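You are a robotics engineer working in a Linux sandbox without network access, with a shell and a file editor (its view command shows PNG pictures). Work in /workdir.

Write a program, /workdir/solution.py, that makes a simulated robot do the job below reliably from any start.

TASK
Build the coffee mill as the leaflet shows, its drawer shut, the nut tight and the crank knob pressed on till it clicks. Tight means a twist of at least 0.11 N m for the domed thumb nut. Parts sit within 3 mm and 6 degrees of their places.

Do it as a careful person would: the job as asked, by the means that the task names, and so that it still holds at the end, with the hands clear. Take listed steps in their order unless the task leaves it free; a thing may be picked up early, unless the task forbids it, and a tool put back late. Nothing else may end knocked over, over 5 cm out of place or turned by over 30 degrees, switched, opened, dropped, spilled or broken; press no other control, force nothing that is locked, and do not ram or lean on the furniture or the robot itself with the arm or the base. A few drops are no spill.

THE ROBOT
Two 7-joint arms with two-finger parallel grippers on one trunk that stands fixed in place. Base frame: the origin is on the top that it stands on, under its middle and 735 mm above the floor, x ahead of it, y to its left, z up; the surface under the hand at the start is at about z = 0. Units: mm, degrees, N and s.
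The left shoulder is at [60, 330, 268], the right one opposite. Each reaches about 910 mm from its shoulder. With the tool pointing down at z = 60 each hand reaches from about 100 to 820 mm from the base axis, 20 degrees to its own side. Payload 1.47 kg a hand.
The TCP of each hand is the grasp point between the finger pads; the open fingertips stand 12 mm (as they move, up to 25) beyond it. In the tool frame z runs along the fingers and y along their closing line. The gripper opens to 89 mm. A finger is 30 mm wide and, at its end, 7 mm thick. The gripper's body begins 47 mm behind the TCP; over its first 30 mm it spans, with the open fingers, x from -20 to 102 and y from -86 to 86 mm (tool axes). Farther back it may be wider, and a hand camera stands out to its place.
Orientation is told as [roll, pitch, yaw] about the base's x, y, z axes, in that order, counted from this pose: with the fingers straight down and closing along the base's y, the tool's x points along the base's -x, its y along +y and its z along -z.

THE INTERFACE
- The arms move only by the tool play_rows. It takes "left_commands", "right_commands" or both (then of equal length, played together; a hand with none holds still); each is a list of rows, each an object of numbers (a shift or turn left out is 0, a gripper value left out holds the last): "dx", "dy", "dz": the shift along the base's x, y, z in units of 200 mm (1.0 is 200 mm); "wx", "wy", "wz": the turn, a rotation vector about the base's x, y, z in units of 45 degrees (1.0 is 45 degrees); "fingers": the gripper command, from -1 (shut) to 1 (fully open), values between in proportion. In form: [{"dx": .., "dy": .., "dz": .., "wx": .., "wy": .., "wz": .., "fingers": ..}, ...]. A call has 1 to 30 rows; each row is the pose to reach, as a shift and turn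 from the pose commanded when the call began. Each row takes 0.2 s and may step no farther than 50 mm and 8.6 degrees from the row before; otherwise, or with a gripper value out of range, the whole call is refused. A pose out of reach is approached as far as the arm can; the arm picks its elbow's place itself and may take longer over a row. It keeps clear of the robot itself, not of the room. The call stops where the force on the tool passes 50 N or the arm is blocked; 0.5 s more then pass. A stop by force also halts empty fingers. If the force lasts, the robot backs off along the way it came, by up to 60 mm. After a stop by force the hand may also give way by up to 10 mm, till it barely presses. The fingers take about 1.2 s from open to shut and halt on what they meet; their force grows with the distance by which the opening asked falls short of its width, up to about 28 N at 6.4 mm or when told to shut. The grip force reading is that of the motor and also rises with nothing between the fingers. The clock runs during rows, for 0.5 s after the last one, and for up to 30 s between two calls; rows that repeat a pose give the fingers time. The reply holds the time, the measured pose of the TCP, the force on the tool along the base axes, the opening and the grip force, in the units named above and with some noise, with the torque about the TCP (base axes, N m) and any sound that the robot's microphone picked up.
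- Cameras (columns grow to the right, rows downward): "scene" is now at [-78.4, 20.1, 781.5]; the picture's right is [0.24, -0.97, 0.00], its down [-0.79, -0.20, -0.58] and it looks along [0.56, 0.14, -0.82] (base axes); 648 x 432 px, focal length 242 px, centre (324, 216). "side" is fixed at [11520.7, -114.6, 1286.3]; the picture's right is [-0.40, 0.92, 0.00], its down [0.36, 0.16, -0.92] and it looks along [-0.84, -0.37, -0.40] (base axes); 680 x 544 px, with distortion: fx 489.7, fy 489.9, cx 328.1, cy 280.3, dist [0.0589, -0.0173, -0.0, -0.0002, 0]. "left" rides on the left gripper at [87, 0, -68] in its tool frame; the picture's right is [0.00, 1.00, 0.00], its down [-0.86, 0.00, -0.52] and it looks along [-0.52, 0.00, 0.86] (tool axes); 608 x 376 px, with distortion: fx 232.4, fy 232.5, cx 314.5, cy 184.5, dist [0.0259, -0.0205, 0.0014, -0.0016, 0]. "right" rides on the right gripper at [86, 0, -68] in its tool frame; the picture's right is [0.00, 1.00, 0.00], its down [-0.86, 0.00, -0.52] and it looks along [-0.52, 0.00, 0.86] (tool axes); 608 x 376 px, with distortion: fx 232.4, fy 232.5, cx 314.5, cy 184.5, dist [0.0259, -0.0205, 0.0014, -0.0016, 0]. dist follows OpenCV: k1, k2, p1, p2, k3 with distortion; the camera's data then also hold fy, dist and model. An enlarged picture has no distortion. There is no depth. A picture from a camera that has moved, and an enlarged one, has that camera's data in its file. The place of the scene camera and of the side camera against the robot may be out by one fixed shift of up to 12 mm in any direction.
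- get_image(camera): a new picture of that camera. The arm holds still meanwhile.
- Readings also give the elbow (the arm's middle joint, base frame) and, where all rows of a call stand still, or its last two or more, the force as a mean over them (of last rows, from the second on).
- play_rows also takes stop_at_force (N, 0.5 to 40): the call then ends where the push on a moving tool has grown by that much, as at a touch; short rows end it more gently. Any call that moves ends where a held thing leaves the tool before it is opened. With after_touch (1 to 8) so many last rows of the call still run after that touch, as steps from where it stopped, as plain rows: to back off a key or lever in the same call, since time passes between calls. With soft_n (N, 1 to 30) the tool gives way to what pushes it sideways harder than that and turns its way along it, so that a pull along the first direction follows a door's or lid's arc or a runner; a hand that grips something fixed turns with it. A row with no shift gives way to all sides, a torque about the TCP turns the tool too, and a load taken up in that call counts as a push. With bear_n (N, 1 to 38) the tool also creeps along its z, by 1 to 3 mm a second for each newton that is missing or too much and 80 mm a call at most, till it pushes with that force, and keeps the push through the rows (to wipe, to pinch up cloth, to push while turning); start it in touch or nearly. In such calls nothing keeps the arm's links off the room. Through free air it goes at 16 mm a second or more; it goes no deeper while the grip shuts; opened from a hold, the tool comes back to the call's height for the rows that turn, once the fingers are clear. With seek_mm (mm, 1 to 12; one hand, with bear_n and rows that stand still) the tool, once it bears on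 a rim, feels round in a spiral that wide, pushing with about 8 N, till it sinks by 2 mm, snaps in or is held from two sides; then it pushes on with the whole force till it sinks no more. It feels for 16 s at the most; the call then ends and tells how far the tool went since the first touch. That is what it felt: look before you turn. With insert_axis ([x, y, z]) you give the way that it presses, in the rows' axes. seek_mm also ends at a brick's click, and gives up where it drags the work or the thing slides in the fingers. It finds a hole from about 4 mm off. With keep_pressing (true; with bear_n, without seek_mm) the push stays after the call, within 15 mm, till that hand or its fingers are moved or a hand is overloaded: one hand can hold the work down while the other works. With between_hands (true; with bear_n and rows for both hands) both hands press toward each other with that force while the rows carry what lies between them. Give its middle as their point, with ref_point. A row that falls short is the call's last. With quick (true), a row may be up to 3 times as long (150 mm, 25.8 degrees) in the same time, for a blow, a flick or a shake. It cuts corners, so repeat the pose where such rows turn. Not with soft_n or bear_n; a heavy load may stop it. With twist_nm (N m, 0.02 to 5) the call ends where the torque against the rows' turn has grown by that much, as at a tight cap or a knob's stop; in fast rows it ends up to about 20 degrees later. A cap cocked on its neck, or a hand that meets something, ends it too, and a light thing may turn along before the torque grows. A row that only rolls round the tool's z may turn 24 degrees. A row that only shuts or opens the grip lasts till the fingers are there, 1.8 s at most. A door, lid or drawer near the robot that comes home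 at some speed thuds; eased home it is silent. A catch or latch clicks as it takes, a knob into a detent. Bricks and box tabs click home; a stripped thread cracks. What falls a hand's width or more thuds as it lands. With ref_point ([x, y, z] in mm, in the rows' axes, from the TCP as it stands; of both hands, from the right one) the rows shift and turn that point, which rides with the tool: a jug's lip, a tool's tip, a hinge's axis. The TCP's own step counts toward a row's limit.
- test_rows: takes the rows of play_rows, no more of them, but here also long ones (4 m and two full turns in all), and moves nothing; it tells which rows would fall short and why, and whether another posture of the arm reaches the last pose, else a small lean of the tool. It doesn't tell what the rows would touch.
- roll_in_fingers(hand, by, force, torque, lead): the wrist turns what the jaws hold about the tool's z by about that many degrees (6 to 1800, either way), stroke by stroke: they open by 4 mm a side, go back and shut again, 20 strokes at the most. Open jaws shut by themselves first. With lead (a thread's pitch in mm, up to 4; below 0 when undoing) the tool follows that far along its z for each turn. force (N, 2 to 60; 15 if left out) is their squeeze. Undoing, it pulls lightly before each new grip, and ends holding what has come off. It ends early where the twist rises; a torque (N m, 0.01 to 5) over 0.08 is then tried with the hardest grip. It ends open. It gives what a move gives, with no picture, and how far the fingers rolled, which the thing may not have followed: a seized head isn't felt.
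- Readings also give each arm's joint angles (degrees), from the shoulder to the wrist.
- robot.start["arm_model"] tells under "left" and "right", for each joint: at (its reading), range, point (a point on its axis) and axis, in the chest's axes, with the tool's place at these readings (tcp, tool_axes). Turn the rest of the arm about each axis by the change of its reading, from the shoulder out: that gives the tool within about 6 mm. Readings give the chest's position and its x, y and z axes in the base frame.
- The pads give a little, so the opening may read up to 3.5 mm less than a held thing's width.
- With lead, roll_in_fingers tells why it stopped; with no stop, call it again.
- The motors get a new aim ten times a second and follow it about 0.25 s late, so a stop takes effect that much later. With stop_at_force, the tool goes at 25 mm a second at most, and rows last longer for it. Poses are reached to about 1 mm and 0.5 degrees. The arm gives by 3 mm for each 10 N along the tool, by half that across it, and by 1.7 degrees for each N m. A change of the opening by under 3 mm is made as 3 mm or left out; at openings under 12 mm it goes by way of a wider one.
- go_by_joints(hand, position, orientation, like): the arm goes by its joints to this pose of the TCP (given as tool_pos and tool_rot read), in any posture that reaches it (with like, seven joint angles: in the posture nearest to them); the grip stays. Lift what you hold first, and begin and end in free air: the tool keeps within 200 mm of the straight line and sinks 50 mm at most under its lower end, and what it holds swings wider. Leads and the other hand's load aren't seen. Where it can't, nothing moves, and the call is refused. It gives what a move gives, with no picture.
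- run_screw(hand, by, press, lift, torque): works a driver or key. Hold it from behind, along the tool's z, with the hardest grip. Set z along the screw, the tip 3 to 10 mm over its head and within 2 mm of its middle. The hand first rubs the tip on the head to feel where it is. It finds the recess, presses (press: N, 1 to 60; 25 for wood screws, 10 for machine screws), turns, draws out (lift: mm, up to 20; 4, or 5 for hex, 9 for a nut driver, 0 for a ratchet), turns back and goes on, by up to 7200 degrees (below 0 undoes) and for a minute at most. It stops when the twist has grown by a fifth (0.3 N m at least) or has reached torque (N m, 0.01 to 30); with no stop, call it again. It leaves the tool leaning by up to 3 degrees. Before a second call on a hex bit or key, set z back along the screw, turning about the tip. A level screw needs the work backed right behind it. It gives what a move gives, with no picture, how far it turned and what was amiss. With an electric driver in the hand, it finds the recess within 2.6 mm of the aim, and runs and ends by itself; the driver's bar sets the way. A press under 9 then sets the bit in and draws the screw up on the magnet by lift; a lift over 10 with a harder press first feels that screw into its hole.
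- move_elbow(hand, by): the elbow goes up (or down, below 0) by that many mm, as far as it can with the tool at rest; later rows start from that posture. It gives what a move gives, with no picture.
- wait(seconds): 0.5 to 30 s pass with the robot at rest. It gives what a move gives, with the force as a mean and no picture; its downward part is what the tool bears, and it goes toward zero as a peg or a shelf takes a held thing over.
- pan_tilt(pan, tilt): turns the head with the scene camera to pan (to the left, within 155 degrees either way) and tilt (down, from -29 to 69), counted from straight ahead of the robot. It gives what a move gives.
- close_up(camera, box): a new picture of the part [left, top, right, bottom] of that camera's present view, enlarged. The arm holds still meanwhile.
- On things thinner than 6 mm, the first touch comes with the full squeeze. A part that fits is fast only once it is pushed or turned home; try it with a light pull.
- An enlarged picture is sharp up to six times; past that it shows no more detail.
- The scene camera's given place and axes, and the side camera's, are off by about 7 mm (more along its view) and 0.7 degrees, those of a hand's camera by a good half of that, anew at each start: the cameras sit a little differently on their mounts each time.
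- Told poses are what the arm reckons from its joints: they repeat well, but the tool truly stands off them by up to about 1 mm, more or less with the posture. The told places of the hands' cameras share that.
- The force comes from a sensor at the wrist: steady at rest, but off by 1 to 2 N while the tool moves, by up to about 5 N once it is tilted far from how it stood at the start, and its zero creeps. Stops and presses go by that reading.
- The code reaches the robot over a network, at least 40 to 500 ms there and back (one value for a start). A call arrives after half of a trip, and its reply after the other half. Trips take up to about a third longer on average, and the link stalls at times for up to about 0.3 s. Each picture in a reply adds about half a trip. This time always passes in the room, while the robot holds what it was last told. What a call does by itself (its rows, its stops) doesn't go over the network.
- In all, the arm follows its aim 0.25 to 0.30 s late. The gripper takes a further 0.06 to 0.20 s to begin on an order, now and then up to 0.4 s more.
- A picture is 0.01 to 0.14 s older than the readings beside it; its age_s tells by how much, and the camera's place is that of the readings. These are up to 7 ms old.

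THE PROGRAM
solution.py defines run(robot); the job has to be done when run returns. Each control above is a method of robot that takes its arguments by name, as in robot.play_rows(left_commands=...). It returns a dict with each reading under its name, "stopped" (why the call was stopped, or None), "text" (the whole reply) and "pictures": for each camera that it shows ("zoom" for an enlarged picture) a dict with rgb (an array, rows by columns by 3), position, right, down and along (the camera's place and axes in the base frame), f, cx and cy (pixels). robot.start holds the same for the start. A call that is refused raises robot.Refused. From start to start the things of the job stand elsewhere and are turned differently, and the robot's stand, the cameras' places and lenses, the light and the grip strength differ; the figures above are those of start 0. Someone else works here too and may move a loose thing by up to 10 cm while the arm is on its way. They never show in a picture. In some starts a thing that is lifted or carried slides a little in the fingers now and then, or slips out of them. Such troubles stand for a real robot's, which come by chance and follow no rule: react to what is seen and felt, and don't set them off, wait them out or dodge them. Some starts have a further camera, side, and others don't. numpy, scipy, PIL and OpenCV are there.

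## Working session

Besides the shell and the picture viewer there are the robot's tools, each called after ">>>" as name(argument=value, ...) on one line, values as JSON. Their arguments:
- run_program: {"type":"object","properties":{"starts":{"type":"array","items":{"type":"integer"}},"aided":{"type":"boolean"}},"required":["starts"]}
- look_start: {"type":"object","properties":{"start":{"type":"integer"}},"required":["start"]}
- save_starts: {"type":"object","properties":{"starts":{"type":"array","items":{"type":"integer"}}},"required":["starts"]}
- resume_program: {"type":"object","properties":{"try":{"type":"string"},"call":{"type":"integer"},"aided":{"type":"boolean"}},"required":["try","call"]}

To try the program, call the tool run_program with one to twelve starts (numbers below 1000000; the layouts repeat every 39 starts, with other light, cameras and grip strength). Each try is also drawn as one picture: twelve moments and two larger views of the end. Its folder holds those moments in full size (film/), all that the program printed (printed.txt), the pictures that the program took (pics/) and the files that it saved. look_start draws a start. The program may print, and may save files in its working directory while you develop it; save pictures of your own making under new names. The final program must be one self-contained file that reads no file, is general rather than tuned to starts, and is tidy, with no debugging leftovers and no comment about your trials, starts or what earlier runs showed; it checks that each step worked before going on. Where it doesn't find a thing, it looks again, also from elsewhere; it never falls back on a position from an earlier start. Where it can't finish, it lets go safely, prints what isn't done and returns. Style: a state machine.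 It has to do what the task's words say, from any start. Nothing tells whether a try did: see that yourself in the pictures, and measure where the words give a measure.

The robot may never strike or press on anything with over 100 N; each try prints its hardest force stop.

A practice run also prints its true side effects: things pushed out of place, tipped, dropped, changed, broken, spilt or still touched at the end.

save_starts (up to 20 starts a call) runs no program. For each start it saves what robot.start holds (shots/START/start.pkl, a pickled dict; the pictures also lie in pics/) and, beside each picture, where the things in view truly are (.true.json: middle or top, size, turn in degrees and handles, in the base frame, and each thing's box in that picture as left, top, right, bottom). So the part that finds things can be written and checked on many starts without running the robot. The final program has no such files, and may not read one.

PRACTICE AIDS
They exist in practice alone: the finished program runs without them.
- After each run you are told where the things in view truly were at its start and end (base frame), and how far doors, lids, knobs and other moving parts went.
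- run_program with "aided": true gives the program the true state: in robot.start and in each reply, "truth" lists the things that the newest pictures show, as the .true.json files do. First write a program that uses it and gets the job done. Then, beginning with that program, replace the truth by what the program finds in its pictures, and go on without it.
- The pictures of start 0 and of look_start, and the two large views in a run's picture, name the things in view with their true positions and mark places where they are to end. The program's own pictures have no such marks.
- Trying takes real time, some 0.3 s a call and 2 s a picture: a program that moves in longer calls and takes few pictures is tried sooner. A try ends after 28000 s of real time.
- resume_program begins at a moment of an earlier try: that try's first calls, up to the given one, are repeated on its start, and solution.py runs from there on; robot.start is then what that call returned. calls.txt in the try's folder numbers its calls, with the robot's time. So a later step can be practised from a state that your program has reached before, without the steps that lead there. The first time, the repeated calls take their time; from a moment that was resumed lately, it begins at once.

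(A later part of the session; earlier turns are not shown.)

```bash
cd /workdir && cat src/f_vision.py src/h_look.py
```

```text
# ---------------------------------------------------------------- pictures

def sample(image, pixels):
    """The image's values at pixels of the shape (rows, columns, 2)."""
    return cv2.remap(image, pixels.astype(np.float32), None, cv2.INTER_LINEAR, borderMode=cv2.BORDER_REPLICATE)


def blurred(image, sigma):
    return cv2.GaussianBlur(image, (0, 0), sigma)


class Picture:
    """An undistorted picture, taken from `pose`. `screens` are shapes, with their poses, that may hide things."""

    def __init__(self, data, pose, screens=()):
        self.rgb, self.pose, self.screens = data['rgb'].astype(np.float32), pose, list(screens)
        self.focal, self.centre = data['f'], np.array([data['cx'], data['cy']]) - 0.5
        self.shades = blurred(np.sqrt(self.rgb + 4), 0.8)

    def project(self, points):
        local = carry(inverse(self.pose), points)
        return self.focal * local[..., :2] / np.maximum(local[..., 2:], 1) + self.centre

    def contains(self, pixels, margin=4):
        return ((pixels > margin) & (pixels < np.array(self.rgb.shape[1::-1]) - margin)).all(-1)

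    def scale(self, point):
        """Pixels to the millimetre at this point."""
        return self.focal / norm(point - self.pose[:3, 3])

    def shows(self, points):
        shown = self.contains(self.project(points))
        for shape, pose in self.screens:
            local, eye = carry(inverse(pose), points), carry(inverse(pose), self.pose[:3, 3])
            near = shown & (norm(np.cross(unit(local - eye), shape.middle - eye)) < shape.radius)
            if near.any():
                shown[near] = ~shape.hides(eye, local[near])
        return shown

    def outline(self, shape, pose):
        """The samples of the outline that are in view, and the edges' runs there."""
        points, runs = shape.outline(carry(inverse(pose), self.pose[:3, 3]))
        points, runs = carry(pose, points), runs @ pose[:3, :3].T
        shown = self.shows(points)
        return points[shown], runs[shown]

    def normals(self, points, runs):
        """The normals of these runs in the picture, and their lengths in pixels."""
        runs = self.project(points + runs / 2) - self.project(points - runs / 2)
        return unit(runs) @ [[0, -1], [1, 0]], norm(runs)

    def contrast(self, points, normals, lengths, reach):
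        """The strength of the edge across each normal, at whole pixels from -reach to reach."""
        steps, tangents = np.arange(-reach - 1, reach + 2), normals @ [[0, 1], [-1, 0]]
        lines = self.project(points)[:, None] + normals[:, None] * steps[:, None]
        along = (tangents * np.maximum(lengths, 4)[:, None])[:, None]
        shades = np.mean([sample(self.shades, lines + share * along) for share in (-0.5, -0.25, 0, 0.25, 0.5)], 0)
        return norm(shades[:, 2:] - shades[:, :-2])

    @cached_property
    def tints(self):
        """Hue (red over green) and lightness against those of the felt, which is the greenest thing in view."""
        logs = np.log(blurred(self.rgb, 1.3) + 6)
        hue, light = logs[..., 0] - logs[..., 1], logs[..., 1]
        felt = hue <= np.percentile(hue, 6)
        return np.dstack([hue - np.median(hue[felt]), light - np.median(light[felt])])

    def tone_map(self, tone):
        """How well each pixel suits a part of this tone; from 0 to 1."""
        hue, light = self.tints[..., 0], self.tints[..., 1]
        warm, dark = np.clip((hue - 0.12) / 0.1, 0, 1), np.clip((-light - 0.3) / 0.3, 0, 1)
        pale = warm * np.clip((0.6 - hue) / 0.15, 0, 1)
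        return {'warm': warm, 'red': np.clip((hue - 0.4) / 0.15, 0, 1), 'dark': np.maximum(dark, 0.5 * pale),
                'steel': np.maximum(pale, 0.6 * dark)}[tone]

    def edge_maps(self, slack):
        """For eight directions of the normal, how clear an edge lies within `slack` pixels; from 0 to 1."""
        across, down = (cv2.Sobel(self.shades, -1, *order, scale=0.25) for order in ((1, 0), (0, 1)))
        disc, maps = cv2.getStructuringElement(cv2.MORPH_ELLIPSE, (2 * int(slack) + 1,) * 2), []
        offsets = np.mgrid[-6:7, -6:7]
        for angle in np.arange(8) * np.pi / 8:
            cos, sin = np.cos(angle), np.sin(angle)
            streak = np.exp(-(offsets[1] * cos + offsets[0] * sin) ** 2 / 0.6 - (offsets ** 2).sum(0) / 18)
            normal, tangent = (norm(cv2.filter2D(slope, -1, streak / streak.sum()))
                               for slope in (across * cos + down * sin, down * cos - across * sin))
            clear = np.clip((normal - 1.5 * tangent - 0.3) / 0.9, 0, 1).astype(np.float32)
            maps.append(blurred(cv2.dilate(clear, disc), 0.4 + 0.4 * slack))
        return np.array(maps)

    def pixels(self, points, shifts):
        """Row and column of each point after each shift; the picture's corner stands for all that is outside."""
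        local = carry(inverse(self.pose), points).astype(np.float32) + (shifts @ self.pose[:3, :3]).astype(np.float32)[:, None]
        columns, rows = (self.focal * local[..., i] / local[..., 2] + (self.centre[i] + 0.5) for i in (0, 1))
        inside = (rows >= 0) & (rows < self.rgb.shape[0]) & (columns >= 0) & (columns < self.rgb.shape[1])
        return (rows * inside).astype(int), (columns * inside).astype(int)

    def likeness(self, maps, points, runs, shifts):
        """How well the edge maps match an outline after each shift."""
        normals, lengths = self.normals(points, runs)
        directions = np.round(heading(normals) / 22.5).astype(int) % 8
        return maps[(directions, *self.pixels(points, shifts))] @ lengths / (lengths.sum() + 1e-6)

    def mirror_likeness(self, pose, shifts):
        """How well the picture shows the nut's dome after each shift: it is green, like the felt round it, where it
        mirrors the felt, and only there."""
        centre = carry(pose, DOME_CENTRE)
        view = unit(self.pose[:3, 3] - centre)
        side = unit(np.cross(view, X))
        disc = grid(*[np.linspace(-1.35, 1.35, 19)] * 2) @ [side, np.cross(view, side)]
        disc = disc[norm(disc) < 1.36]
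        facing = np.sqrt(np.maximum(1 - norm(disc) ** 2, 0))
        rise = 2 * facing * (disc[:, 2] + facing * view[2]) - view[2]
        shines = np.clip(rise / 0.3 + 1.5, 0, 1)
        seen = np.clip((self.tints[..., 0][self.pixels(centre + DOME_RADIUS * disc, shifts)] - 0.15) / 0.12, 0, 1)
        return 1.1 * seen @ (shines / shines.sum() - (1 - shines) / (1 - shines).sum())

    def agreement(self, shape, pose):
        """The share of the visible outline that lies on edges of the picture; rare directions count for more."""
        points, runs = self.outline(shape, pose)
        normals, lengths = self.normals(points, runs)
        if not len(points):
            return 0.0
        near = int(0.35 * self.scale(pose[:3, 3])) + 1
        strength = self.contrast(points, normals, lengths, 3 * near + 2)
        on_edge = strength[:, 2 * near + 2:4 * near + 3].max(1)
        directions = np.round(heading(normals) / 45).astype(int) % 4
        weights = lengths / np.sqrt(np.bincount(directions, lengths)[directions] + 1e-6)
        return np.clip((on_edge - 1.2 * np.median(strength, 1) - 0.1) / 0.4, 0, 1) @ weights / weights.sum()

    def edge_errors(self, shape, pose, reach):
        """How far the picture's edges lie off the outline, in pixels: the points, the errors, their weights and
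        how they change with a shift of each point."""
        points, runs = self.outline(shape, pose)
        normals, lengths = self.normals(points, runs)
        if not len(points):
            return points, lengths, lengths, points
        reach = int(reach * self.scale(pose[:3, 3])) + 3
        strength = self.contrast(points, normals, lengths, reach)
        before, middle, after = strength[:, :-2], strength[:, 1:-1], strength[:, 2:]
        steps = np.arange(1 - reach, reach)
        peaks = np.where((middle > before) & (middle >= after), middle, 0)
        best = np.arange(len(points)), (np.minimum(peaks, 3) * np.exp(-(steps / reach) ** 2)).argmax(1)
        errors = steps[best[1]] + np.clip((before - after)[best] / (2 * (before - 2 * middle + after)[best] - 1e-9), -1, 1)
        weights = np.clip((peaks[best] - 0.25) / 1.2, 0, 1) * np.minimum(lengths / 8, 1)
        local = carry(inverse(self.pose), points)
        slopes = np.c_[normals, -(normals * local[:, :2]).sum(1) / local[:, 2]] * self.focal / local[:, 2:]
        return points, errors, weights, slopes @ self.pose[:3, :3].T


def pose_rates(pose, points, slopes):
    """How edge errors change with a shift and a turn (degrees) of the pose along and about its own axes."""
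    return np.hstack([slopes @ pose[:3, :3], np.radians(np.cross(points - pose[:3, 3], slopes)) @ pose[:3, :3]])


def robust_step(rates, errors, weights, spread, offset, width):
    """The change of the parameters that explains most errors, held to a prior that lies `offset` behind."""
    step, stiffness = np.zeros(len(spread)), 1 / np.square(spread)
    for _ in range(6):
        trust = weights / (1 + ((errors - rates @ step) / width) ** 2)
        step = np.linalg.solve(rates.T @ (rates * trust[:, None]) + np.diag(stiffness), rates.T @ (trust * errors) - stiffness * offset)
    return step


def fit(shape, pose, picture, spread, about=None, reaches=(2, 1.5, 1, 0.6, 0.4)):
    """Moves the shape onto the picture's edges. `spread` is how far it may be off, along and about the axes of `about`."""
    about = frame(carry(pose, shape.middle)) if about is None else about
    within, moved = inverse(about) @ pose, np.zeros(6)
    for reach in reaches:
        points, errors, weights, slopes = picture.edge_errors(shape, about @ within, reach)
        width = 0.6 + 0.25 * reach * picture.scale(pose[:3, 3])
        step = robust_step(pose_rates(about, points, slopes), errors, weights, spread, moved, width)
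        about, moved = about @ frame(step[:3], step[3:]), moved + step
    return about @ within


def seek(picture, shape, poses, shifts, spread, about=None):
    """The pose that fits best, sought at all shifts from each of the poses, and its agreement with the picture."""
    maps, found = picture.edge_maps(0.9 * picture.scale(poses[0][:3, 3])), []
    for pose in poses:
        points, runs = picture.outline(shape, pose)
        if len(points):
            every = slice(None, None, len(points) // 150 + 1)
            match = picture.likeness(maps, points[every], runs[every], shifts)
            found.append((match.max(), shifted(pose, shifts[match.argmax()])))
    fits = [fit(shape, pose, picture, spread, about) for _, pose in sorted(found, key=lambda entry: -entry[0])[:2]]
    return max([(pose, picture.agreement(shape, pose)) for pose in fits] or [(poses[0], 0.0)], key=lambda entry: entry[1])


def resting(shape, turn, at, floor):
    """The pose in which the shape, so turned, lies on the floor with its middle over `at`."""
    pose = turn @ frame(-shape.middle)
    return shifted(pose, (at[0], at[1], floor - carry(pose, shape.corners)[:, 2].min()))


def grid(*axes):
    return np.stack(np.meshgrid(*axes, indexing='ij'), -1).reshape(-1, len(axes))


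def find_board(picture):
    """The board's pose, from its felt and the easel's place on it; and how well that fits, from 0 to 1."""
    xs, ys, near = np.arange(0, 1300, 5), np.arange(-800, 800, 5), np.arange(-520, 521, 5)
    pixels = picture.project(grid(xs, ys, [BOARD_HEIGHT])).reshape(len(xs), len(ys), 2)
    green = np.clip(2 - sample(picture.tints[..., 0], pixels) / 0.08, -1, 1) * picture.contains(pixels)
    found = []
    for yaw in range(0, 360, 2):
        local = carry(spun(-yaw * Z), grid(near, near, [0]))[:, :2]
        outside = box_distance(local, BOARD_HALF)
        easel = box_distance(local - ON_BOARD['easel'][:2, 3] - (0, 90), (212, 90)) < 0
        pattern = np.select([easel, outside < 0, outside < 40], [-1.0, 1.0, -1.0]) * np.where(outside > -40, 2, 1)
        match = cv2.filter2D(green, -1, pattern.reshape(len(near), -1) / np.abs(pattern).sum(), borderType=cv2.BORDER_CONSTANT)
        row, column = np.unravel_index(match.argmax(), match.shape)
        found.append((match.max(), xs[row], ys[column], yaw))
    match, x, y, yaw = max(found)
    return frame((x, y, BOARD_HEIGHT), yaw * Z), match


def search(picture, part, turns, places, floor, count=3):
    """The likeliest poses, apart from each other, of a part that lies at one of the places in one of the turns."""
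    shape, slack = part.shape, 1.6 * picture.scale(np.r_[places.mean(0), floor])
    maps = np.vstack([picture.edge_maps(slack), picture.tone_map(part.tone)[None]])
    cover = np.zeros(maps.shape[1:], np.uint8)
    cover[0, 0] = 1
    for screen, pose in picture.screens:
        for solid in screen.solids:
            cv2.fillConvexPoly(cover, cv2.convexHull(picture.project(carry(pose, solid.corners)).astype(np.int32)), 1)
    maps[:, cover > 0] = 0.3
    tiles, found = np.round(places / 90), []
    for tile in np.unique(tiles, axis=0):
        offsets = np.c_[places - 90 * tile, np.zeros(len(places))][(tiles == tile).all(1)]
        for turn in turns:
            pose = resting(part.shape, turn, 90 * tile, floor)
            suits = maps[8][picture.pixels(carry(pose, [shape.middle] if part.is_mirror else shape.skin[:30]), offsets)].mean(1)
            if suits.max() > 0.4:
                points, runs = shape.sketch(carry(inverse(pose), picture.pose[:3, 3]))
                shifts = offsets[suits > 0.4]
                match = picture.mirror_likeness(pose, shifts) if part.is_mirror else (
                    picture.likeness(maps, carry(pose, points), runs @ pose[:3, :3].T, shifts) * np.sqrt(suits[suits > 0.4]))
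                found.append((match.max(), shifted(pose, shifts[match.argmax()])))
    chosen = []
    for match, pose in sorted(found, key=lambda entry: -entry[0]):
        if len(chosen) < count and all(norm(carry(pose, shape.skin[0]) - carry(other, shape.skin[0])) > 12 for _, other in chosen):
            chosen.append((match, pose))
    return chosen


# ---------------------------------------------------------------- the hand camera

LYING = (3, 3, 0.1, 0.1, 0.1, 5)
LEANING = (4, 4, 5, 12, 12, 6)
VIEW_HEIGHT, VIEW_SIZE = 420.0, 460.0
FLOORS = (BOARD_HEIGHT, 0.0, BOARD_HEIGHT + CASE_HEIGHT)
SEARCH_ORDER = ('hopper', 'lid', 'drawer', 'crank', 'setting ring', 'knob', 'ring burr', 'cone', 'nut')
LANDMARKS = {'case': grid((-58, 0, 58), (-56, 0, 56), [CASE_HEIGHT + 1]),
             'spindle': grid((-4, 4), [0], (93, 100, 107)), 'crank': grid((CRANK_ARM - 4, CRANK_ARM + 4), [0], (10, 17, 24))}


def square(reach, step, height=0.0):
    """Shifts over a level square, and up and down by `height`."""
    steps, levels = (step * np.arange(-int(far / step), int(far / step) + 1) for far in (reach, height))
    return grid(steps, steps, levels)


def middle_of(name, pose):
    return carry(pose, SHAPES[name].middle)


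def ways_to_lie(name, attitudes):
    part = PARTS[name]
    yaws = np.arange(0, 360, min(15, 330 / part.shape.radius))
    return [spun(yaw * Z) @ attitude for attitude in attitudes
            for yaw in (yaws[:1] if part.is_round and abs(attitude[2, 2]) > 0.999 else yaws)]


class Eye:
    """Finds and measures things with the camera on a hand."""

    def __init__(self, hand):
        self.hand, self.bench, self.mount = hand, hand.bench, CAMERA_IN_TOOL
        self.is_calibrated = False
        self.lens = hand.robot.start['pictures'][hand.side]

    def screens(self, but=()):
        hand = self.hand
        things = {**self.bench, **({hand.load: hand.pose @ hand.load_pose} if hand.load else {})}
        return [(gripper_screen(hand.gap), hand.pose)] + [
            (SHAPES[name], pose) for name, pose in things.items() if name not in (*GROUND, *but)]

    def shoot(self, point, size, but=()):
        """An enlarged picture, `size` high, round the point. All known things but the named ones may hide others."""
        self.hand.rest()
        pose, limits = self.hand.pose @ self.mount, np.array(self.lens['rgb'].shape[1::-1])
        local = carry(inverse(pose), point)
        half = np.clip(self.lens['f'] * size / 2 / max(local[2], 1) / limits[1], 1 / 12, 1 / 2) * limits
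        centre = np.clip(self.lens['f'] * local[:2] / max(local[2], 1) + (self.lens['cx'], self.lens['cy']), half, limits - half)
        box = np.r_[np.floor(centre - half), np.ceil(centre + half)].clip(0, np.tile(limits, 2))
        reply = self.hand.robot.close_up(camera=self.hand.side, box=box.astype(int).tolist())
        return Picture(reply['pictures']['zoom'], pose, self.screens(but))

    def calibrate(self):
        """Finds how the camera sits on the hand, from the fingertips in its picture; tells whether that was clear."""
        self.hand.grip(42)
        picture = self.shoot(carry(self.hand.pose, (finger_reach(42) - 10) * Z), 60)
        picture.pose, picture.screens = CAMERA_IN_TOOL, []
        shifts = square(11, 1.2, 18) @ CAMERA_IN_TOOL[:3, :3].T
        pose, agreement = seek(picture, Shape(*fingertips(self.hand.gap)), [np.eye(4)], shifts, (5, 5, 5, 0.4, 0.4, 0.4), CAMERA_IN_TOOL)
        if agreement > 0.6:
            self.mount, self.is_calibrated = inverse(pose) @ CAMERA_IN_TOOL, True
        return self.is_calibrated

    def case(self, reach, turn):
        """The case's pose, sought this far and this many degrees from where it was, and its agreement."""
        pose = self.bench['case']
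        picture = self.shoot(carry(pose, CASE_HEIGHT * Z), 150 + 2 * reach, ['case'])
        poses = [pose @ spun(yaw * Z) for yaw in np.arange(-turn, turn + 1, 2)]
        pose, agreement = seek(picture, CASE_TOP, poses, square(reach, 1.2), (3, 3, 1.5, 0.05, 0.05, 3))
        return resting(SHAPES['case'], spun(heading(pose[:3, 0]) * Z), middle_of('case', pose), BOARD_HEIGHT), agreement

    def spindle(self, pose, reach):
        """The pose of the standing spindle, which leans a little and may be turned any way, and its agreement."""
        top = pose @ frame(SPINDLE_TIP - 12 * Z)
        picture = self.shoot(top[:3, 3], 36 + 2 * reach, ['spindle'])
        poses = [pose @ spun(yaw * Z) for yaw in range(0, 90, 15)]
        return seek(picture, SHAPES['spindle'], poses, square(reach, 0.5), (2, 2, 0.05, 1, 1, 10), top)

    def crank(self, pose, turn):
        """The crank's pose on the spindle, sought this many degrees either way, and its agreement."""
        picture = self.shoot(carry(pose, (40, 0, 8)), 110 + turn, ['crank'])
        poses = [pose @ spun(yaw * Z) @ sag for yaw in np.arange(-turn, turn + 1, 1.5) for sag in PARTS['crank'].seat.sags[::2]]
        return seek(picture, SHAPES['crank'], poses, square(5, 1), (3, 3, 0.2, 1.5, 1.5, 3), pose)

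    def load(self):
        """The pose of the held part in the tool frame, and its agreement. It may droop, or have slid down."""
        hand, part = self.hand, PARTS[self.hand.load]
        pose, pads = hand.pose @ hand.load_pose, carry(hand.pose, (finger_reach(hand.gap) - 5) * Z)
        picture = self.shoot(middle_of(hand.load, pose) - 6 * Z, 2 * part.shape.radius + 26, [hand.load])
        across, ray = hand.pose[:3, 1], unit(pads - picture.pose[:3, 3])
        about = placed(hand.pose @ spun(np.degrees(np.arcsin(ray @ hand.pose[:3, 0])) * Y), pads)
        droops, found = (0, -4, 4, -9, 9, -15, 15), []
        for slides, turns, along, droop, doubt in (([0], [0], about[:3, 0], part.droop, 0), ([0], droops, about[:3, 0], 3, 0.12 - part.droop / 25),
                                                   (range(4, 40, 6), droops, Z, 3, 0.12)):
            poses = [turned_about(shifted(pose, -slide * Z), pads, turn * across) for slide in slides for turn in turns]
            shifts = grid(np.arange(-3, 3.1, 0.5), (-0.6, 0, 0.6)) @ [along, across]
            fitted, agreement = seek(picture, part.shape, poses, shifts, (2, 0.5, 0.02, part.wobble, droop, part.wobble), about)
            found.append((inverse(hand.pose) @ fitted, agreement - doubt))
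        return max(found, key=lambda entry: entry[1])

    def seated(self, name, home):
        """The pose of a part on its way into this home, and its agreement."""
        seat, shape = PARTS[name].seat, SHAPES[name]
        picture = self.shoot(middle_of(name, home), 2 * shape.radius + 40, [name])
        shifts = (grid(np.arange(-2, 2.1), np.arange(-2, 2.1), [0])[:, [0, 2, 1] if seat.is_level else [0, 1, 2]][:, None]
                  + np.arange(-1, seat.entry + 3)[:, None] * seat.back).reshape(-1, 3)
        poses = [home @ spun(yaw * Z) @ sag for yaw in (range(-12, 13, 2) if name == 'crank' else [0]) for sag in seat.sags]
        return seek(picture, shape, poses, shifts @ home[:3, :3].T, (1.5, 1.5, 1.5, 2, 2, 2))

    def loose(self, name, pose, reach):
        """The pose of a part that lies about there, and its agreement."""
        part, middle = PARTS[name], middle_of(name, pose)
        picture = self.shoot(middle, 2 * (part.shape.radius + reach) + 6, [name])
        if part.is_mirror:
            shifts = square(reach, 0.5)
            match = picture.mirror_likeness(pose, shifts)
            return shifted(pose, shifts[match.argmax()]), match.max()
        upright = part.is_round and abs(pose[2, 2]) > 0.999
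        poses = [turned_about(pose, middle, yaw * Z) for yaw in ([0] if upright else np.arange(-4, 5) * min(5, 110 / part.shape.radius))]
        pose, agreement = seek(picture, part.shape, poses, square(reach, 1), LYING)
        leaning = fit(part.shape, pose, picture, LEANING, reaches=(4, 3, 2, 1.5, 1, 0.6, 0.4))
        return max((pose, agreement), (leaning, picture.agreement(part.shape, leaning) - 0.1), key=lambda entry: entry[1])

    def overview(self, point):
        self.hand.face(point, VIEW_HEIGHT, -Z)
        return self.shoot(point, VIEW_SIZE)

    def candidates(self, picture, name, attitudes, board_only=False):
        """Where the part may lie in this picture, the likeliest first."""
        part, board, found = PARTS[name], self.bench['board'], []
        spots = grid(np.arange(-600, 600, 3), np.arange(-500, 400, 3), [0])
        on_board = box_distance(spots[:, :2], BOARD_HALF) < 10
        areas = carry(board, spots[on_board]), carry(board, spots[~on_board]), carry(self.bench['case'], square(57, 3) + CASE_HEIGHT * Z)
        for places, floor in zip(areas, FLOORS[:1] if board_only else FLOORS):
            places = places[picture.contains(picture.project(places)), :2]
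            if len(places):
                found += search(picture, part, ways_to_lie(name, attitudes), places, floor)
        return sorted(found, key=lambda entry: -entry[0])

    def likeliest(self, name, candidates):
        """Measures the candidates; gives the one that explains most edges and lies free of other things, and its agreement."""
        shape, best, most = SHAPES[name], (None, 0.0), 0.0
        for pose, agreement in (self.loose(name, pose, 5) for match, pose in candidates if match > 0.4):
            _, runs = shape.outline(carry(inverse(pose) @ self.hand.pose, self.mount[:3, 3]))
            evidence = (agreement - 0.4) * norm(runs).sum()
            if evidence > most and self.bench.room(carry(pose, shape.skin), 0.0) > -7:
                best, most = (pose, agreement), evidence
        return best

    def find(self, name, point):
        """Looks round the point for a part in any attitude, then from close by. Gives its pose and agreement."""
        part = PARTS[name]
        pose, agreement = self.likeliest(name, self.candidates(self.overview(point), name, part.attitudes)[:4])
        if agreement < 0.5:
            return None, 0.0
        middle, lowest = middle_of(name, pose), carry(pose, part.shape.corners)[:, 2].min()
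        floor = min(FLOORS, key=lambda floor: abs(floor - lowest))
        self.hand.face(middle, 170 + part.shape.radius, unit((middle - self.hand.chain.shoulder) * (1, 1, 0)) - 2 * Z)
        picture, places = self.shoot(middle, 2 * part.shape.radius + 50), (middle + square(16, 2))[:, :2]
        return self.likeliest(name, [found for attitude in part.attitudes
                                     for found in search(picture, part, ways_to_lie(name, [attitude]), places, floor, 1)])

    def share_in_view(self, tools, name):
        """How much of a guide the camera sees past the hand and its load, from each tool pose."""
        hand, marks = self.hand, carry(self.bench[name], LANDMARKS[name])
        view = Picture(self.lens, self.mount, [(gripper_screen(hand.gap), np.eye(4)), (SHAPES[hand.load], hand.load_pose)])
        return view.shows(carry(inverse(tools), marks).reshape(-1, 3)).reshape(len(tools), -1).mean(1)
```

```bash
cd /workdir && cat src/i_job.py
```

```text
# ---------------------------------------------------------------- the job

class State(Enum):
    FIND_BOARD = auto()
    FIND_CASE = auto()
    SURVEY = auto()
    CHOOSE = auto()
    LOCATE = auto()
    PLAN = auto()
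    PICK = auto()
    SET_ASIDE = auto()
    ALIGN = auto()
    INSERT = auto()
    CHECK = auto()
    SHUT = auto()
    TIGHTEN = auto()
    CLICK = auto()
    AIM = auto()
    RECOVER = auto()
    FINISH = auto()


STEPS = {'put in the drawer': 'drawer', 'shut the drawer': State.SHUT, 'set in the spindle': 'spindle',
         'put on the cone burr': 'cone', 'put on the ring burr': 'ring burr', 'put on the hopper': 'hopper',
         'put on the lid': 'lid', 'put on the setting ring': 'setting ring', 'put on the crank': 'crank',
         'put on the nut': 'nut', 'tighten the nut': State.TIGHTEN, 'put on the knob': 'knob',
         'click the knob home': State.CLICK, 'turn the crank as the leaflet shows': State.AIM,
         'see that the drawer is still shut': State.SHUT}
MOST_TROUBLES = 8
STATIONS = [(x, -120, 0) for x in (-255, 0, 255)]
FAR_STATIONS = [(-330, 60, 0), (330, 60, 0), (-130, -300, 0), (130, -300, 0), (-400, -260, 0), (400, -260, 0)]
PECKS = [(0, 0), (1, 0), (-1, 0), (0, 0.8), (0, -0.8), (2, 0), (-2, 0), (1.2, 1), (-1.2, -1), (1.2, -1), (-1.2, 1), (3, 0), (-3, 0)]
TWIST = 0.17
CLICKED_HEIGHT = 43.7


class Job:
    """The state machine. Each state has a method of its name, which returns the next state."""

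    def __init__(self, robot):
        self.robot, self.bench = robot, Bench(table=np.eye(4))
        self.hands = [Hand(robot, side, self.bench) for side in ('left', 'right')]
        self.hand, self.helper = self.hands
        self.eye = self.planner = self.task = self.part = self.trouble = None
        self.todo, self.troubles = list(STEPS), Counter()
        self.built, self.last_seen, self.exits = {}, {}, {}

    def run(self, state=State.FIND_BOARD):
        while state:
            try:
                state = getattr(self, state.name.lower())()
            except Trouble as trouble:
                self.trouble = trouble
                self.troubles[len(self.todo)] += 1
                print(f'{state.name}: {trouble}')
                if state is State.FINISH:
                    break
                state = State.RECOVER if self.troubles[len(self.todo)] <= MOST_TROUBLES else State.FINISH
        print('Not done: ' + '; '.join(self.todo) if self.todo else 'The coffee mill is built.')

    # ------------------------------------------------------------ what is known

    def place_case(self, pose):
        self.bench.update({name: pose @ on_case for name, on_case in self.built.items()}, case=pose)

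    def fix(self, name, pose):
        """Notes a part as built in."""
        self.bench[name], self.built[name] = pose, inverse(self.bench['case']) @ pose

    def forget(self, name):
        self.last_seen[name] = middle_of(name, self.bench.pop(name))
        self.built.pop(name, None)

    def home(self, name):
        """Where the part belongs. The crank goes on pointing at the robot, where the other hand can hold it."""
        pose = self.bench['case'] @ PARTS[name].seat.pose
        if name == 'crank':
            return placed(spun(180 * Z), pose[:3, 3])
        return self.bench['crank'] @ inverse(PARTS['crank'].seat.pose) @ PARTS[name].seat.pose if name == 'knob' else pose

    def see_case(self):
        """Measures the case from where the hand is; tells whether it was found."""
        pose, agreement = self.eye.case(8, 4)
        if agreement > 0.5:
            self.place_case(pose)
        return agreement > 0.5

    def see_spindle(self):
        pose, agreement = self.eye.spindle(self.home('spindle'), 6.5)
        if agreement > 0.4:
            self.fix('spindle', pose)
        return agreement > 0.4

    def see_crank(self):
        """Measures the crank on the spindle, and moves what rides on it along."""
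        level = placed(spun(heading(self.bench['crank'][:3, 0]) * Z), self.home('crank')[:3, 3])
        for turn in (9, 180):
            pose, agreement = self.eye.crank(level, turn)
            if agreement > 0.5:
                self.turn_crank(pose)
                return
        raise Trouble('the crank is not seen on the spindle')

    def turn_crank(self, pose):
        change = pose @ inverse(self.bench['crank'])
        for name in self.built.keys() & {'crank', 'nut', 'knob'}:
            self.fix(name, change @ self.bench[name])

    def view_mill(self, point, distance=210.0, direction=(0, 0.3, -1)):
        """Looks at this point of the case's frame, along this direction of it."""
        case = self.bench['case']
        self.hand.face(carry(case, point), distance, case[:3, :3] @ direction)
        if not self.see_case():
            raise CaseMoved('the case is not where it was')

    # ------------------------------------------------------------ moves in tight places

    def reach_in(self, hand, pose, gap, slack=2.0):
        """Goes from the stand-off to the pose, with the fingers open and ready to stop at a touch."""
        self.exits[hand] = pose @ frame(-STAND_OFF * Z)
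        hand.move(self.exits[hand], gap=gap)
        if hand.feel(pose, 5, 5) and norm(hand.pose[:3, 3] - pose[:3, 3]) > slack:
            raise Trouble('the fingers met something on their way in')

    def let_go(self, hand, gap):
        hand.load = None
        hand.grip(gap)
        self.exits[hand] = hand.goal @ frame(-STAND_OFF * Z)
        self.back_out(hand)

    def back_out(self, hand):
        if hand in self.exits:
            hand.move(self.exits.pop(hand), step=25)

    def from_above(self, point, gap, names, turn=0.0):
        """The best upright tool pose with the fingertips at this point, that can also roll on by `turn`."""
        poses = np.array([placed(pointing_down(yaw), point + finger_reach(gap) * Z) for yaw in range(0, 360, 10)])
        joints, _ = self.hand.chain.upright(poses)
        return self.hand.choose(poses, gap + 14, names, np.abs(joints[:, 6] - turn / 2) / 10)

    # ------------------------------------------------------------ states that look

    def find_board(self):
        for hand in self.hands:
            hand.park()
        for pan, tilt in ((0, 53), (20, 48), (-20, 48), (0, 62), (0, 40)):
            self.robot.pan_tilt(pan=pan, tilt=tilt)
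            data = self.robot.get_image(camera='scene')['pictures']['scene']
            pose = np.vstack([np.column_stack([data[key] for key in ('right', 'down', 'along', 'position')]), (0, 0, 0, 1)])
            board, match = find_board(Picture(data, pose))
            if match > 0.3:
                self.bench.update({name: board @ on_board for name, on_board in ON_BOARD.items()})
                self.hand, self.helper = self.hands[::1 if self.bench['case'][1, 3] > 0 else -1]
                self.eye, self.planner = Eye(self.hand), Planner(self.hand, self.built)
                return State.FIND_CASE
        raise Trouble('the board is not in view')

    def find_case(self):
        for direction in ((0, 0.3, -1), (0.5, 0.3, -1), (-0.5, 0.3, -1)):
            case = self.bench['case']
            self.hand.face(carry(case, CASE_HEIGHT * Z), 330, case[:3, :3] @ direction)
            if not self.eye.is_calibrated and not self.eye.calibrate():
                continue
            for reach, turn in ((30, 6), (120, 44)):
                pose, agreement = self.eye.case(reach, turn)
                if agreement > 0.55:
                    self.place_case(pose)
                    return State.CHOOSE if self.last_seen else State.SURVEY
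        raise CaseMoved('the case was not found')

    def survey(self):
        """Finds all the loose parts, the large ones first. The board is set by the case while that stands in its place."""
        board = self.bench['case'] @ inverse(ON_BOARD['case'])
        if norm((board - self.bench['board'])[:3, 3]) < 30 and norm(turn_between(board, self.bench['board'])) < 5:
            self.bench.update({name: board @ ON_BOARD[name] for name in ON_BOARD if name in FIXTURES or not self.last_seen})
        names = [name for name in SEARCH_ORDER if name not in self.built]
        self.last_seen['case'] = self.bench['case'][:3, 3]
        points = carry(self.bench['board'], STATIONS)
        for name in self.bench.keys() & set(names):
            self.forget(name)
        pictures = [self.eye.overview(point) for point in points]
        for name in names:
            found = [(match, pose, picture) for picture in pictures
                     for match, pose in self.eye.candidates(picture, name, PARTS[name].attitudes[:1], True)]
            match, pose, picture = max(found, key=lambda entry: entry[0], default=(0, None, None))
            if match > 0.5:
                self.bench[name] = pose if PARTS[name].is_mirror else fit(SHAPES[name], pose, picture, LYING, reaches=(2, 1.5, 1))
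                for picture in pictures:
                    picture.screens.append((SHAPES[name], self.bench[name]))
        return State.CHOOSE

    def locate(self):
        """Looks for one part, in any attitude: first where it was last seen, then everywhere."""
        name = self.part
        near = self.last_seen.get(name, self.hand.pose[:3, 3]) * (1, 1, 0)
        points = [point for group in (STATIONS, FAR_STATIONS)
                  for point in sorted(carry(self.bench['board'], group), key=lambda point: norm(point - near))]
        best, most = None, 0.55
        for point in [near] * (name in self.last_seen) + points:
            with suppress(Trouble):
                pose, agreement = self.eye.find(name, point)
                if agreement > most:
                    best, most = pose, agreement
            if most > 0.72:
                break
        if best is None:
            raise Trouble(f'the {name} was not found')
        self.bench[name] = best
        return State.PLAN

    # ------------------------------------------------------------ states that move a part

    def choose(self):
        if not self.todo:
            return State.FINISH
        step = STEPS[self.todo[0]]
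        return step if isinstance(step, State) else State.PLAN

    def step_done(self):
        print('Done:', self.todo.pop(0))
        return State.CHOOSE

    def plan(self):
        """Takes the next part to the mill if it can; else it first moves that part, or one that is in the way."""
        self.part = name = STEPS[self.todo[0]]
        if name not in self.bench:
            return State.LOCATE
        self.task, tried = self.planner.to_mill(name, self.home(name)) or self.planner.aside(name), {name}
        while self.task and set(self.task.blockers) - tried:
            blocker = next(other for other in self.task.blockers if other not in tried)
            tried.add(blocker)
            self.task = self.planner.aside(blocker) or self.task
        if not self.task:
            self.forget(name)
            raise Trouble(f'no grasp was found for the {name}')
        self.part = self.task.name
        return State.PICK

    def pick(self):
        hand, task, name = self.hand, self.task, self.part
        planned = self.bench[name] @ task.grasp
        hand.grip(task.opening)
        hand.travel(planned @ frame(-STAND_OFF * Z))
        pose, agreement = self.eye.loose(name, self.bench[name], 8)
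        if agreement < 0.5:
            self.forget(name)
            raise Trouble(f'the {name} is not where it was seen')
        self.bench[name], grasp = pose, pose @ task.grasp
        if norm(grasp[:3, 3] - planned[:3, 3]) > 10 or norm(turn_between(planned, grasp)) > 8:
            raise Trouble(f'the {name} lies otherwise than it seemed')
        self.forget(name)
        self.planner.failed.append(grasp)
        self.reach_in(hand, grasp, task.opening)
        hand.settle(grasp, 1.0)
        hand.grip(0)
        if hand.gap < 0.45 * task.width or abs(hand.gap + 1 - task.width) > 4:
            raise Trouble(f'the fingers closed to {hand.gap} mm on the {name}')
        self.planner.failed.pop()
        hand.load, hand.load_pose, hand.load_gap = name, inverse(grasp) @ pose, hand.gap
        skin = carry(pose, SHAPES[name].skin)
        heights = np.arange(20, 160, 10)
        self.exits[hand] = shifted(grasp, heights[np.argmax(self.bench.room(skin + heights[:, None, None] * Z, 0.0) > 8)] * Z)
        if hand.feel(self.exits[hand], 5, 5):
            hand.move(grasp)
            self.let_go(hand, task.opening)
            raise Trouble(f'the {name} is caught on something')
        del self.exits[hand]
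        return State.ALIGN if task.is_final else State.SET_ASIDE

    def see_load(self):
        pose, agreement = self.eye.load()
        if agreement > 0.45:
            self.hand.load_pose = pose

    def set_aside(self):
        hand, place = self.hand, self.task.place
        tool = shifted(place @ inverse(hand.load_pose), 45 * Z)
        hand.travel(tool)
        self.exits[hand] = tool
        hand.feel(shifted(tool, -51 * Z), 3, 2.5)
        self.bench[hand.load] = place
        self.let_go(hand, self.task.opening)
        return State.PLAN

    def tool_for(self, height):
        """The tool pose that has the held part this far before its home, in line with its guide."""
        name, seat, home = self.part, PARTS[self.part].seat, self.home(self.part)
        pose = placed(self.task.place, home[:3, 3]) if PARTS[name].is_round else home
        if seat.guide == 'spindle':
            off_axis = (carry(self.bench['spindle'], SPINDLE_TIP - 5 * Z) - home[:3, 3]) * (1, 1, 0)
            share = np.interp(height, (self.task.lift + 8, seat.entry - 18), (0, 1)) if seat.centred else 1
            pose = shifted(pose, share * off_axis)
        if seat.guide == 'crank':
            pose = shifted(pose, (carry(self.bench['crank'], PIN_TIP) - home[:3, 3]) * (1, 1, 0))
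        if name == 'crank':
            pose = pose @ spun(wrapped(heading(self.bench['spindle'][:3, 0]), 90) * Z)
        return shifted(pose, height * self.way_out()) @ inverse(self.hand.load_pose)

    def way_out(self):
        return self.bench['case'][:3, :3] @ PARTS[self.part].seat.back

    def align(self):
        """Measures the held part and its guide from where the camera sees both, and brings the part before the guide."""
        hand, seat = self.hand, PARTS[self.part].seat
        hover = self.tool_for(seat.arrive)
        eye = (hover @ self.eye.mount)[:3, 3]
        forward = unit((hover[:3, 3] - eye) * (1, 1, 0))
        shifts = grid(np.arange(-160, 121, 20), np.arange(-120, 121, 40), (0, 30, 70, 120)) @ [forward, np.cross(forward, Z), Z]
        poses = np.array([shifted(hover, shift) for shift in shifts])
        slant = from_vertical(eye + shifts - carry(self.bench[seat.guide], LANDMARKS[seat.guide]).mean(0))
        costs = 150 * (1 - self.eye.share_in_view(poses, seat.guide)) + 0.5 * slant + 0.1 * norm(shifts)
        costs += hand.toll(*hand.chain.upright(poses))
        hand.travel(*poses[np.argsort(costs)[:4]])
        self.see_load()
        if not self.see_case():
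            raise CaseMoved('the case is not where it was')
        if seat.guide == 'spindle' and not self.see_spindle():
            raise Trouble('the spindle is not seen in the case')
        if seat.guide == 'crank':
            self.see_crank()
        hand.travel(self.tool_for(seat.arrive))
        return State.INSERT

    def insert(self):
        """Feels the part into its home; where it catches, it draws back a little and tries to the side."""
        hand, seat, lift, out = self.hand, PARTS[self.part].seat, self.task.lift, self.way_out()
        self.exits[hand] = self.tool_for(seat.arrive)
        across = hand.goal[:3, 1] - (hand.goal[:3, 1] @ out) * out
        sides = np.array([np.cross(unit(across), out), unit(across)])[::-1 if seat.is_level else 1]
        if hand.feel(self.tool_for(seat.entry + 5), 5, 5):
            raise Trouble(f'the {self.part} met something above its place')
        centre, caught_at, pecks = np.zeros(3), seat.entry + 2, list(PECKS)
        while pecks:
            offset = centre + pecks.pop(0) @ sides
            start, end = caught_at + 3, lift if lift else -4
            way = [shifted(self.tool_for(height), offset) for height in np.linspace(start, end, int((start - end) / 2) + 1)]
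            hand.settle(way[0], 0.6 if start < seat.entry else 1.4)
            touched = hand.play(way[1:], stop_at_force=4)
            height = (hand.pose[:3, 3] - self.tool_for(0)[:3, 3]) @ out
            if not touched or height < lift + 2.5:
                break
            hand.move(shifted(hand.goal, 3 * out))
            if height < caught_at - 4:
                centre, pecks = offset, PECKS[1:]
            caught_at = height
        else:
            raise Trouble(f'the {self.part} caught {caught_at:.0f} mm before its place')
        home = shifted(hand.goal @ hand.load_pose, -height * out)
        if self.part == 'crank':
            turn = wrapped(180 - heading(home[:3, 0])) * Z
            hand.move(*(turned_about(hand.goal, home[:3, 3], share * turn) for share in np.linspace(0, 1, 9)[1:]))
            home = turned_about(home, home[:3, 3], turn)
        self.fix(self.part, shifted(home, height * out) if seat.is_level else home)
        self.let_go(hand, self.task.opening)
        return State.CHECK

    def check(self):
        """Sees whether the part sits in its place; if not, it is a loose part again."""
        name, seat = self.part, PARTS[self.part].seat
        allowed = seat.let_go[1] + 8 if seat.is_level else 12 if name == 'knob' else 3.5
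        for x, y in ((0, 1), (0.8, 0.6), (-0.8, 0.6)):
            self.view_mill(carry(inverse(self.bench['case']), middle_of(name, self.home(name))), 220, (x, y, -1 if seat.is_level else -0.55))
            home = self.home(name)
            pose, agreement = self.eye.seated(name, home)
            if agreement > 0.5:
                self.fix(name, pose)
                if (pose[:3, 3] - home[:3, 3]) @ self.way_out() < allowed:
                    return self.step_done()
                del self.built[name]
                raise Trouble(f'the {name} has not gone home')
        if name in self.bench:
            self.forget(name)
        raise Trouble(f'the {name} is not seen on the mill')

    # ------------------------------------------------------------ states that fasten

    def shut(self):
        """Pushes the drawer by its knob with the closed fingers, till a picture shows it home."""
        hand = self.hand
        self.view_mill((0, -70, 60), 230, (0, 0.8, -1))
        home = self.home('drawer')
        pose, agreement = self.eye.seated('drawer', home)
        if agreement < 0.4:
            raise Trouble('the drawer is not seen in the case')
        self.fix('drawer', pose)
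        out = -home[:3, 1]
        stands_out = (pose[:3, 3] - home[:3, 3]) @ out
        if stands_out < 1.8:
            return self.step_done()
        self.troubles[len(self.todo)] += 1
        end = placed(pointing_down(heading(out) + 180), carry(home, DRAWER_KNOB) + 15 * out + (finger_reach(0) - 12) * Z)
        start = shifted(end, (stands_out + 10) * out)
        hand.grip(0)
        hand.travel(start @ frame(-STAND_OFF * Z))
        self.reach_in(hand, start, 0)
        hand.move(shifted(end, min(stands_out, 12) * out), step=4, stop_at_force=4) or hand.feel(shifted(end, -3 * out), 3, 1.5)
        self.fix('drawer', home)
        hand.move(shifted(hand.goal, 12 * out))
        self.let_go(hand, 40)
        return State.SHUT if self.troubles[len(self.todo)] <= MOST_TROUBLES else State.FINISH

    def over_nut(self, turn=0.0):
        """Brings the open fingers round the nut."""
        rest = self.bench.keys() - {'nut'}
        pose = self.from_above(self.bench['nut'][:3, 3] + 4 * Z, 22, rest, turn)
        self.hand.grip(40)
        self.hand.travel(pose @ frame(-STAND_OFF * Z))
        return pose

    def tighten(self):
        """One hand holds the crank's end as a loose fork, the other rolls the nut down."""
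        hand, helper = self.hand, self.helper
        self.view_mill(SPINDLE_TIP + 70 * Z)
        self.see_crank()
        hand.park()
        crank = self.bench['crank']
        end = carry(crank, (CRANK_ARM + 2, 0, 0))
        forks = np.array([placed(pointing_down(heading(crank[:3, 0]) + 180 + yaw, tilt), end) @ frame(-8 * Z)
                          for yaw in range(-30, 31, 10) for tilt in (52, 62, 72)])
        fork = helper.choose(forks, 50, None, norm(turn_between(forks[10], forks)) / 6)
        helper.grip(50)
        helper.travel(fork @ frame(-STAND_OFF * Z))
        self.reach_in(helper, fork, 50)
        helper.grip(23)
        self.bench['other hand'] = helper.pose
        self.reach_in(hand, self.over_nut(), 40)
        for _ in range(6):
            hand.roll(1800, force=15, torque=TWIST, lead=1)
            if 'rose to the torque' in hand.text:
                break
        else:
            raise Trouble('the nut does not get tight')
        self.fix('nut', shifted(self.bench['nut'], (carry(crank, 8 * Z) - self.bench['nut'][:3, 3]) * Z))
        self.release_crank()
        return self.step_done()

    def release_crank(self):
        self.hand.grip(40)
        self.back_out(self.hand)
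        self.hand.park()
        self.bench.pop('other hand', None)
        self.let_go(self.helper, 50)
        self.helper.park()

    def click(self):
        """Squeezes the knob and the crank's end together, so that the loose case takes no force."""
        hand = self.hand
        middle = carry(self.bench['crank'], PIN_TIP) * (1, 1, 0) + (self.home('crank')[2, 3] + CLICKED_HEIGHT / 2) * Z
        poses = np.array([placed(pointing_down(yaw, 90) @ spun(side * Z), middle) @ frame(-8 * Z)
                          for yaw in range(0, 360, 10) for side in (-90, 90)])
        pose = hand.choose(poses, 80)
        hand.grip(80)
        hand.travel(pose @ frame(-STAND_OFF * Z))
        self.reach_in(hand, pose, 80)
        hand.grip(50)
        hand.grip(0)
        clicked = 'snap' in hand.text or 'click' in hand.text or abs(hand.gap - CLICKED_HEIGHT) < 0.5
        self.let_go(hand, 80)
        if not clicked:
            raise Trouble('the knob did not click')
        return self.step_done()

    def aim(self):
        """Turns the crank by the tight nut till it points along the case's x."""
        hand = self.hand
        self.view_mill(SPINDLE_TIP + 70 * Z, 250)
        self.see_crank()
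        turn = wrapped(heading(self.bench['case'][:3, 0]) - heading(self.bench['crank'][:3, 0]) + 90) - 90
        if abs(turn) < 1.2:
            return self.step_done()
        self.troubles[len(self.todo)] += 1
        nut = self.over_nut(turn)
        self.reach_in(hand, nut, 40)
        hand.grip(0)
        hand.move(*(turned_about(nut, nut[:3, 3], share * turn * Z) for share in (1 / 3, 2 / 3, 1)))
        self.turn_crank(turned_about(self.bench['crank'], nut[:3, 3], turn * Z))
        self.let_go(hand, 40)
        return State.AIM if self.troubles[len(self.todo)] <= MOST_TROUBLES else State.FINISH

    # ------------------------------------------------------------ states that clear up

    def free_hands(self):
        if self.helper in self.exits:
            self.release_crank()
        if self.hand in self.exits and not self.hand.load:
            self.hand.grip(min(self.hand.gap + 10, FULL_GAP))
        self.back_out(self.hand)

    def recover(self):
        """Gets the hands free, and goes on from what is known."""
        hand = self.hand
        if 'case' not in self.bench:
            return State.FIND_BOARD
        if isinstance(self.trouble, Slipped):
            self.last_seen[hand.load], hand.load = hand.pose[:3, 3], None
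            hand.grip(self.task.opening)
            self.back_out(hand)
            near_home = norm((self.last_seen[self.part] - self.home(self.part)[:3, 3])[:2]) < 50
            return State.CHECK if self.task.is_final and near_home else State.LOCATE
        self.free_hands()
        if hand.load:
            self.task.setbacks += 1
            if self.task.is_final and self.task.setbacks < 3 and not isinstance(self.trouble, CaseMoved):
                return State.ALIGN
            self.put_down()
        return State.FIND_CASE if isinstance(self.trouble, CaseMoved) else State.CHOOSE

    def put_down(self):
        """Sets the held part on a free spot, turned as it is."""
        hand, spots = self.hand, self.planner.free_spots(self.hand.load)
        turn = placed(hand.pose @ hand.load_pose, (0, 0, 0))
        self.task.place = resting(SHAPES[hand.load], turn, spots[self.task.setbacks % len(spots)], BOARD_HEIGHT)
        self.set_aside()

    def finish(self):
        """Puts down what is still held and takes the hands away."""
        self.free_hands()
        if self.hand.load:
            self.put_down()
        self.hand.park()


def run(robot):
    Job(robot).run()
```

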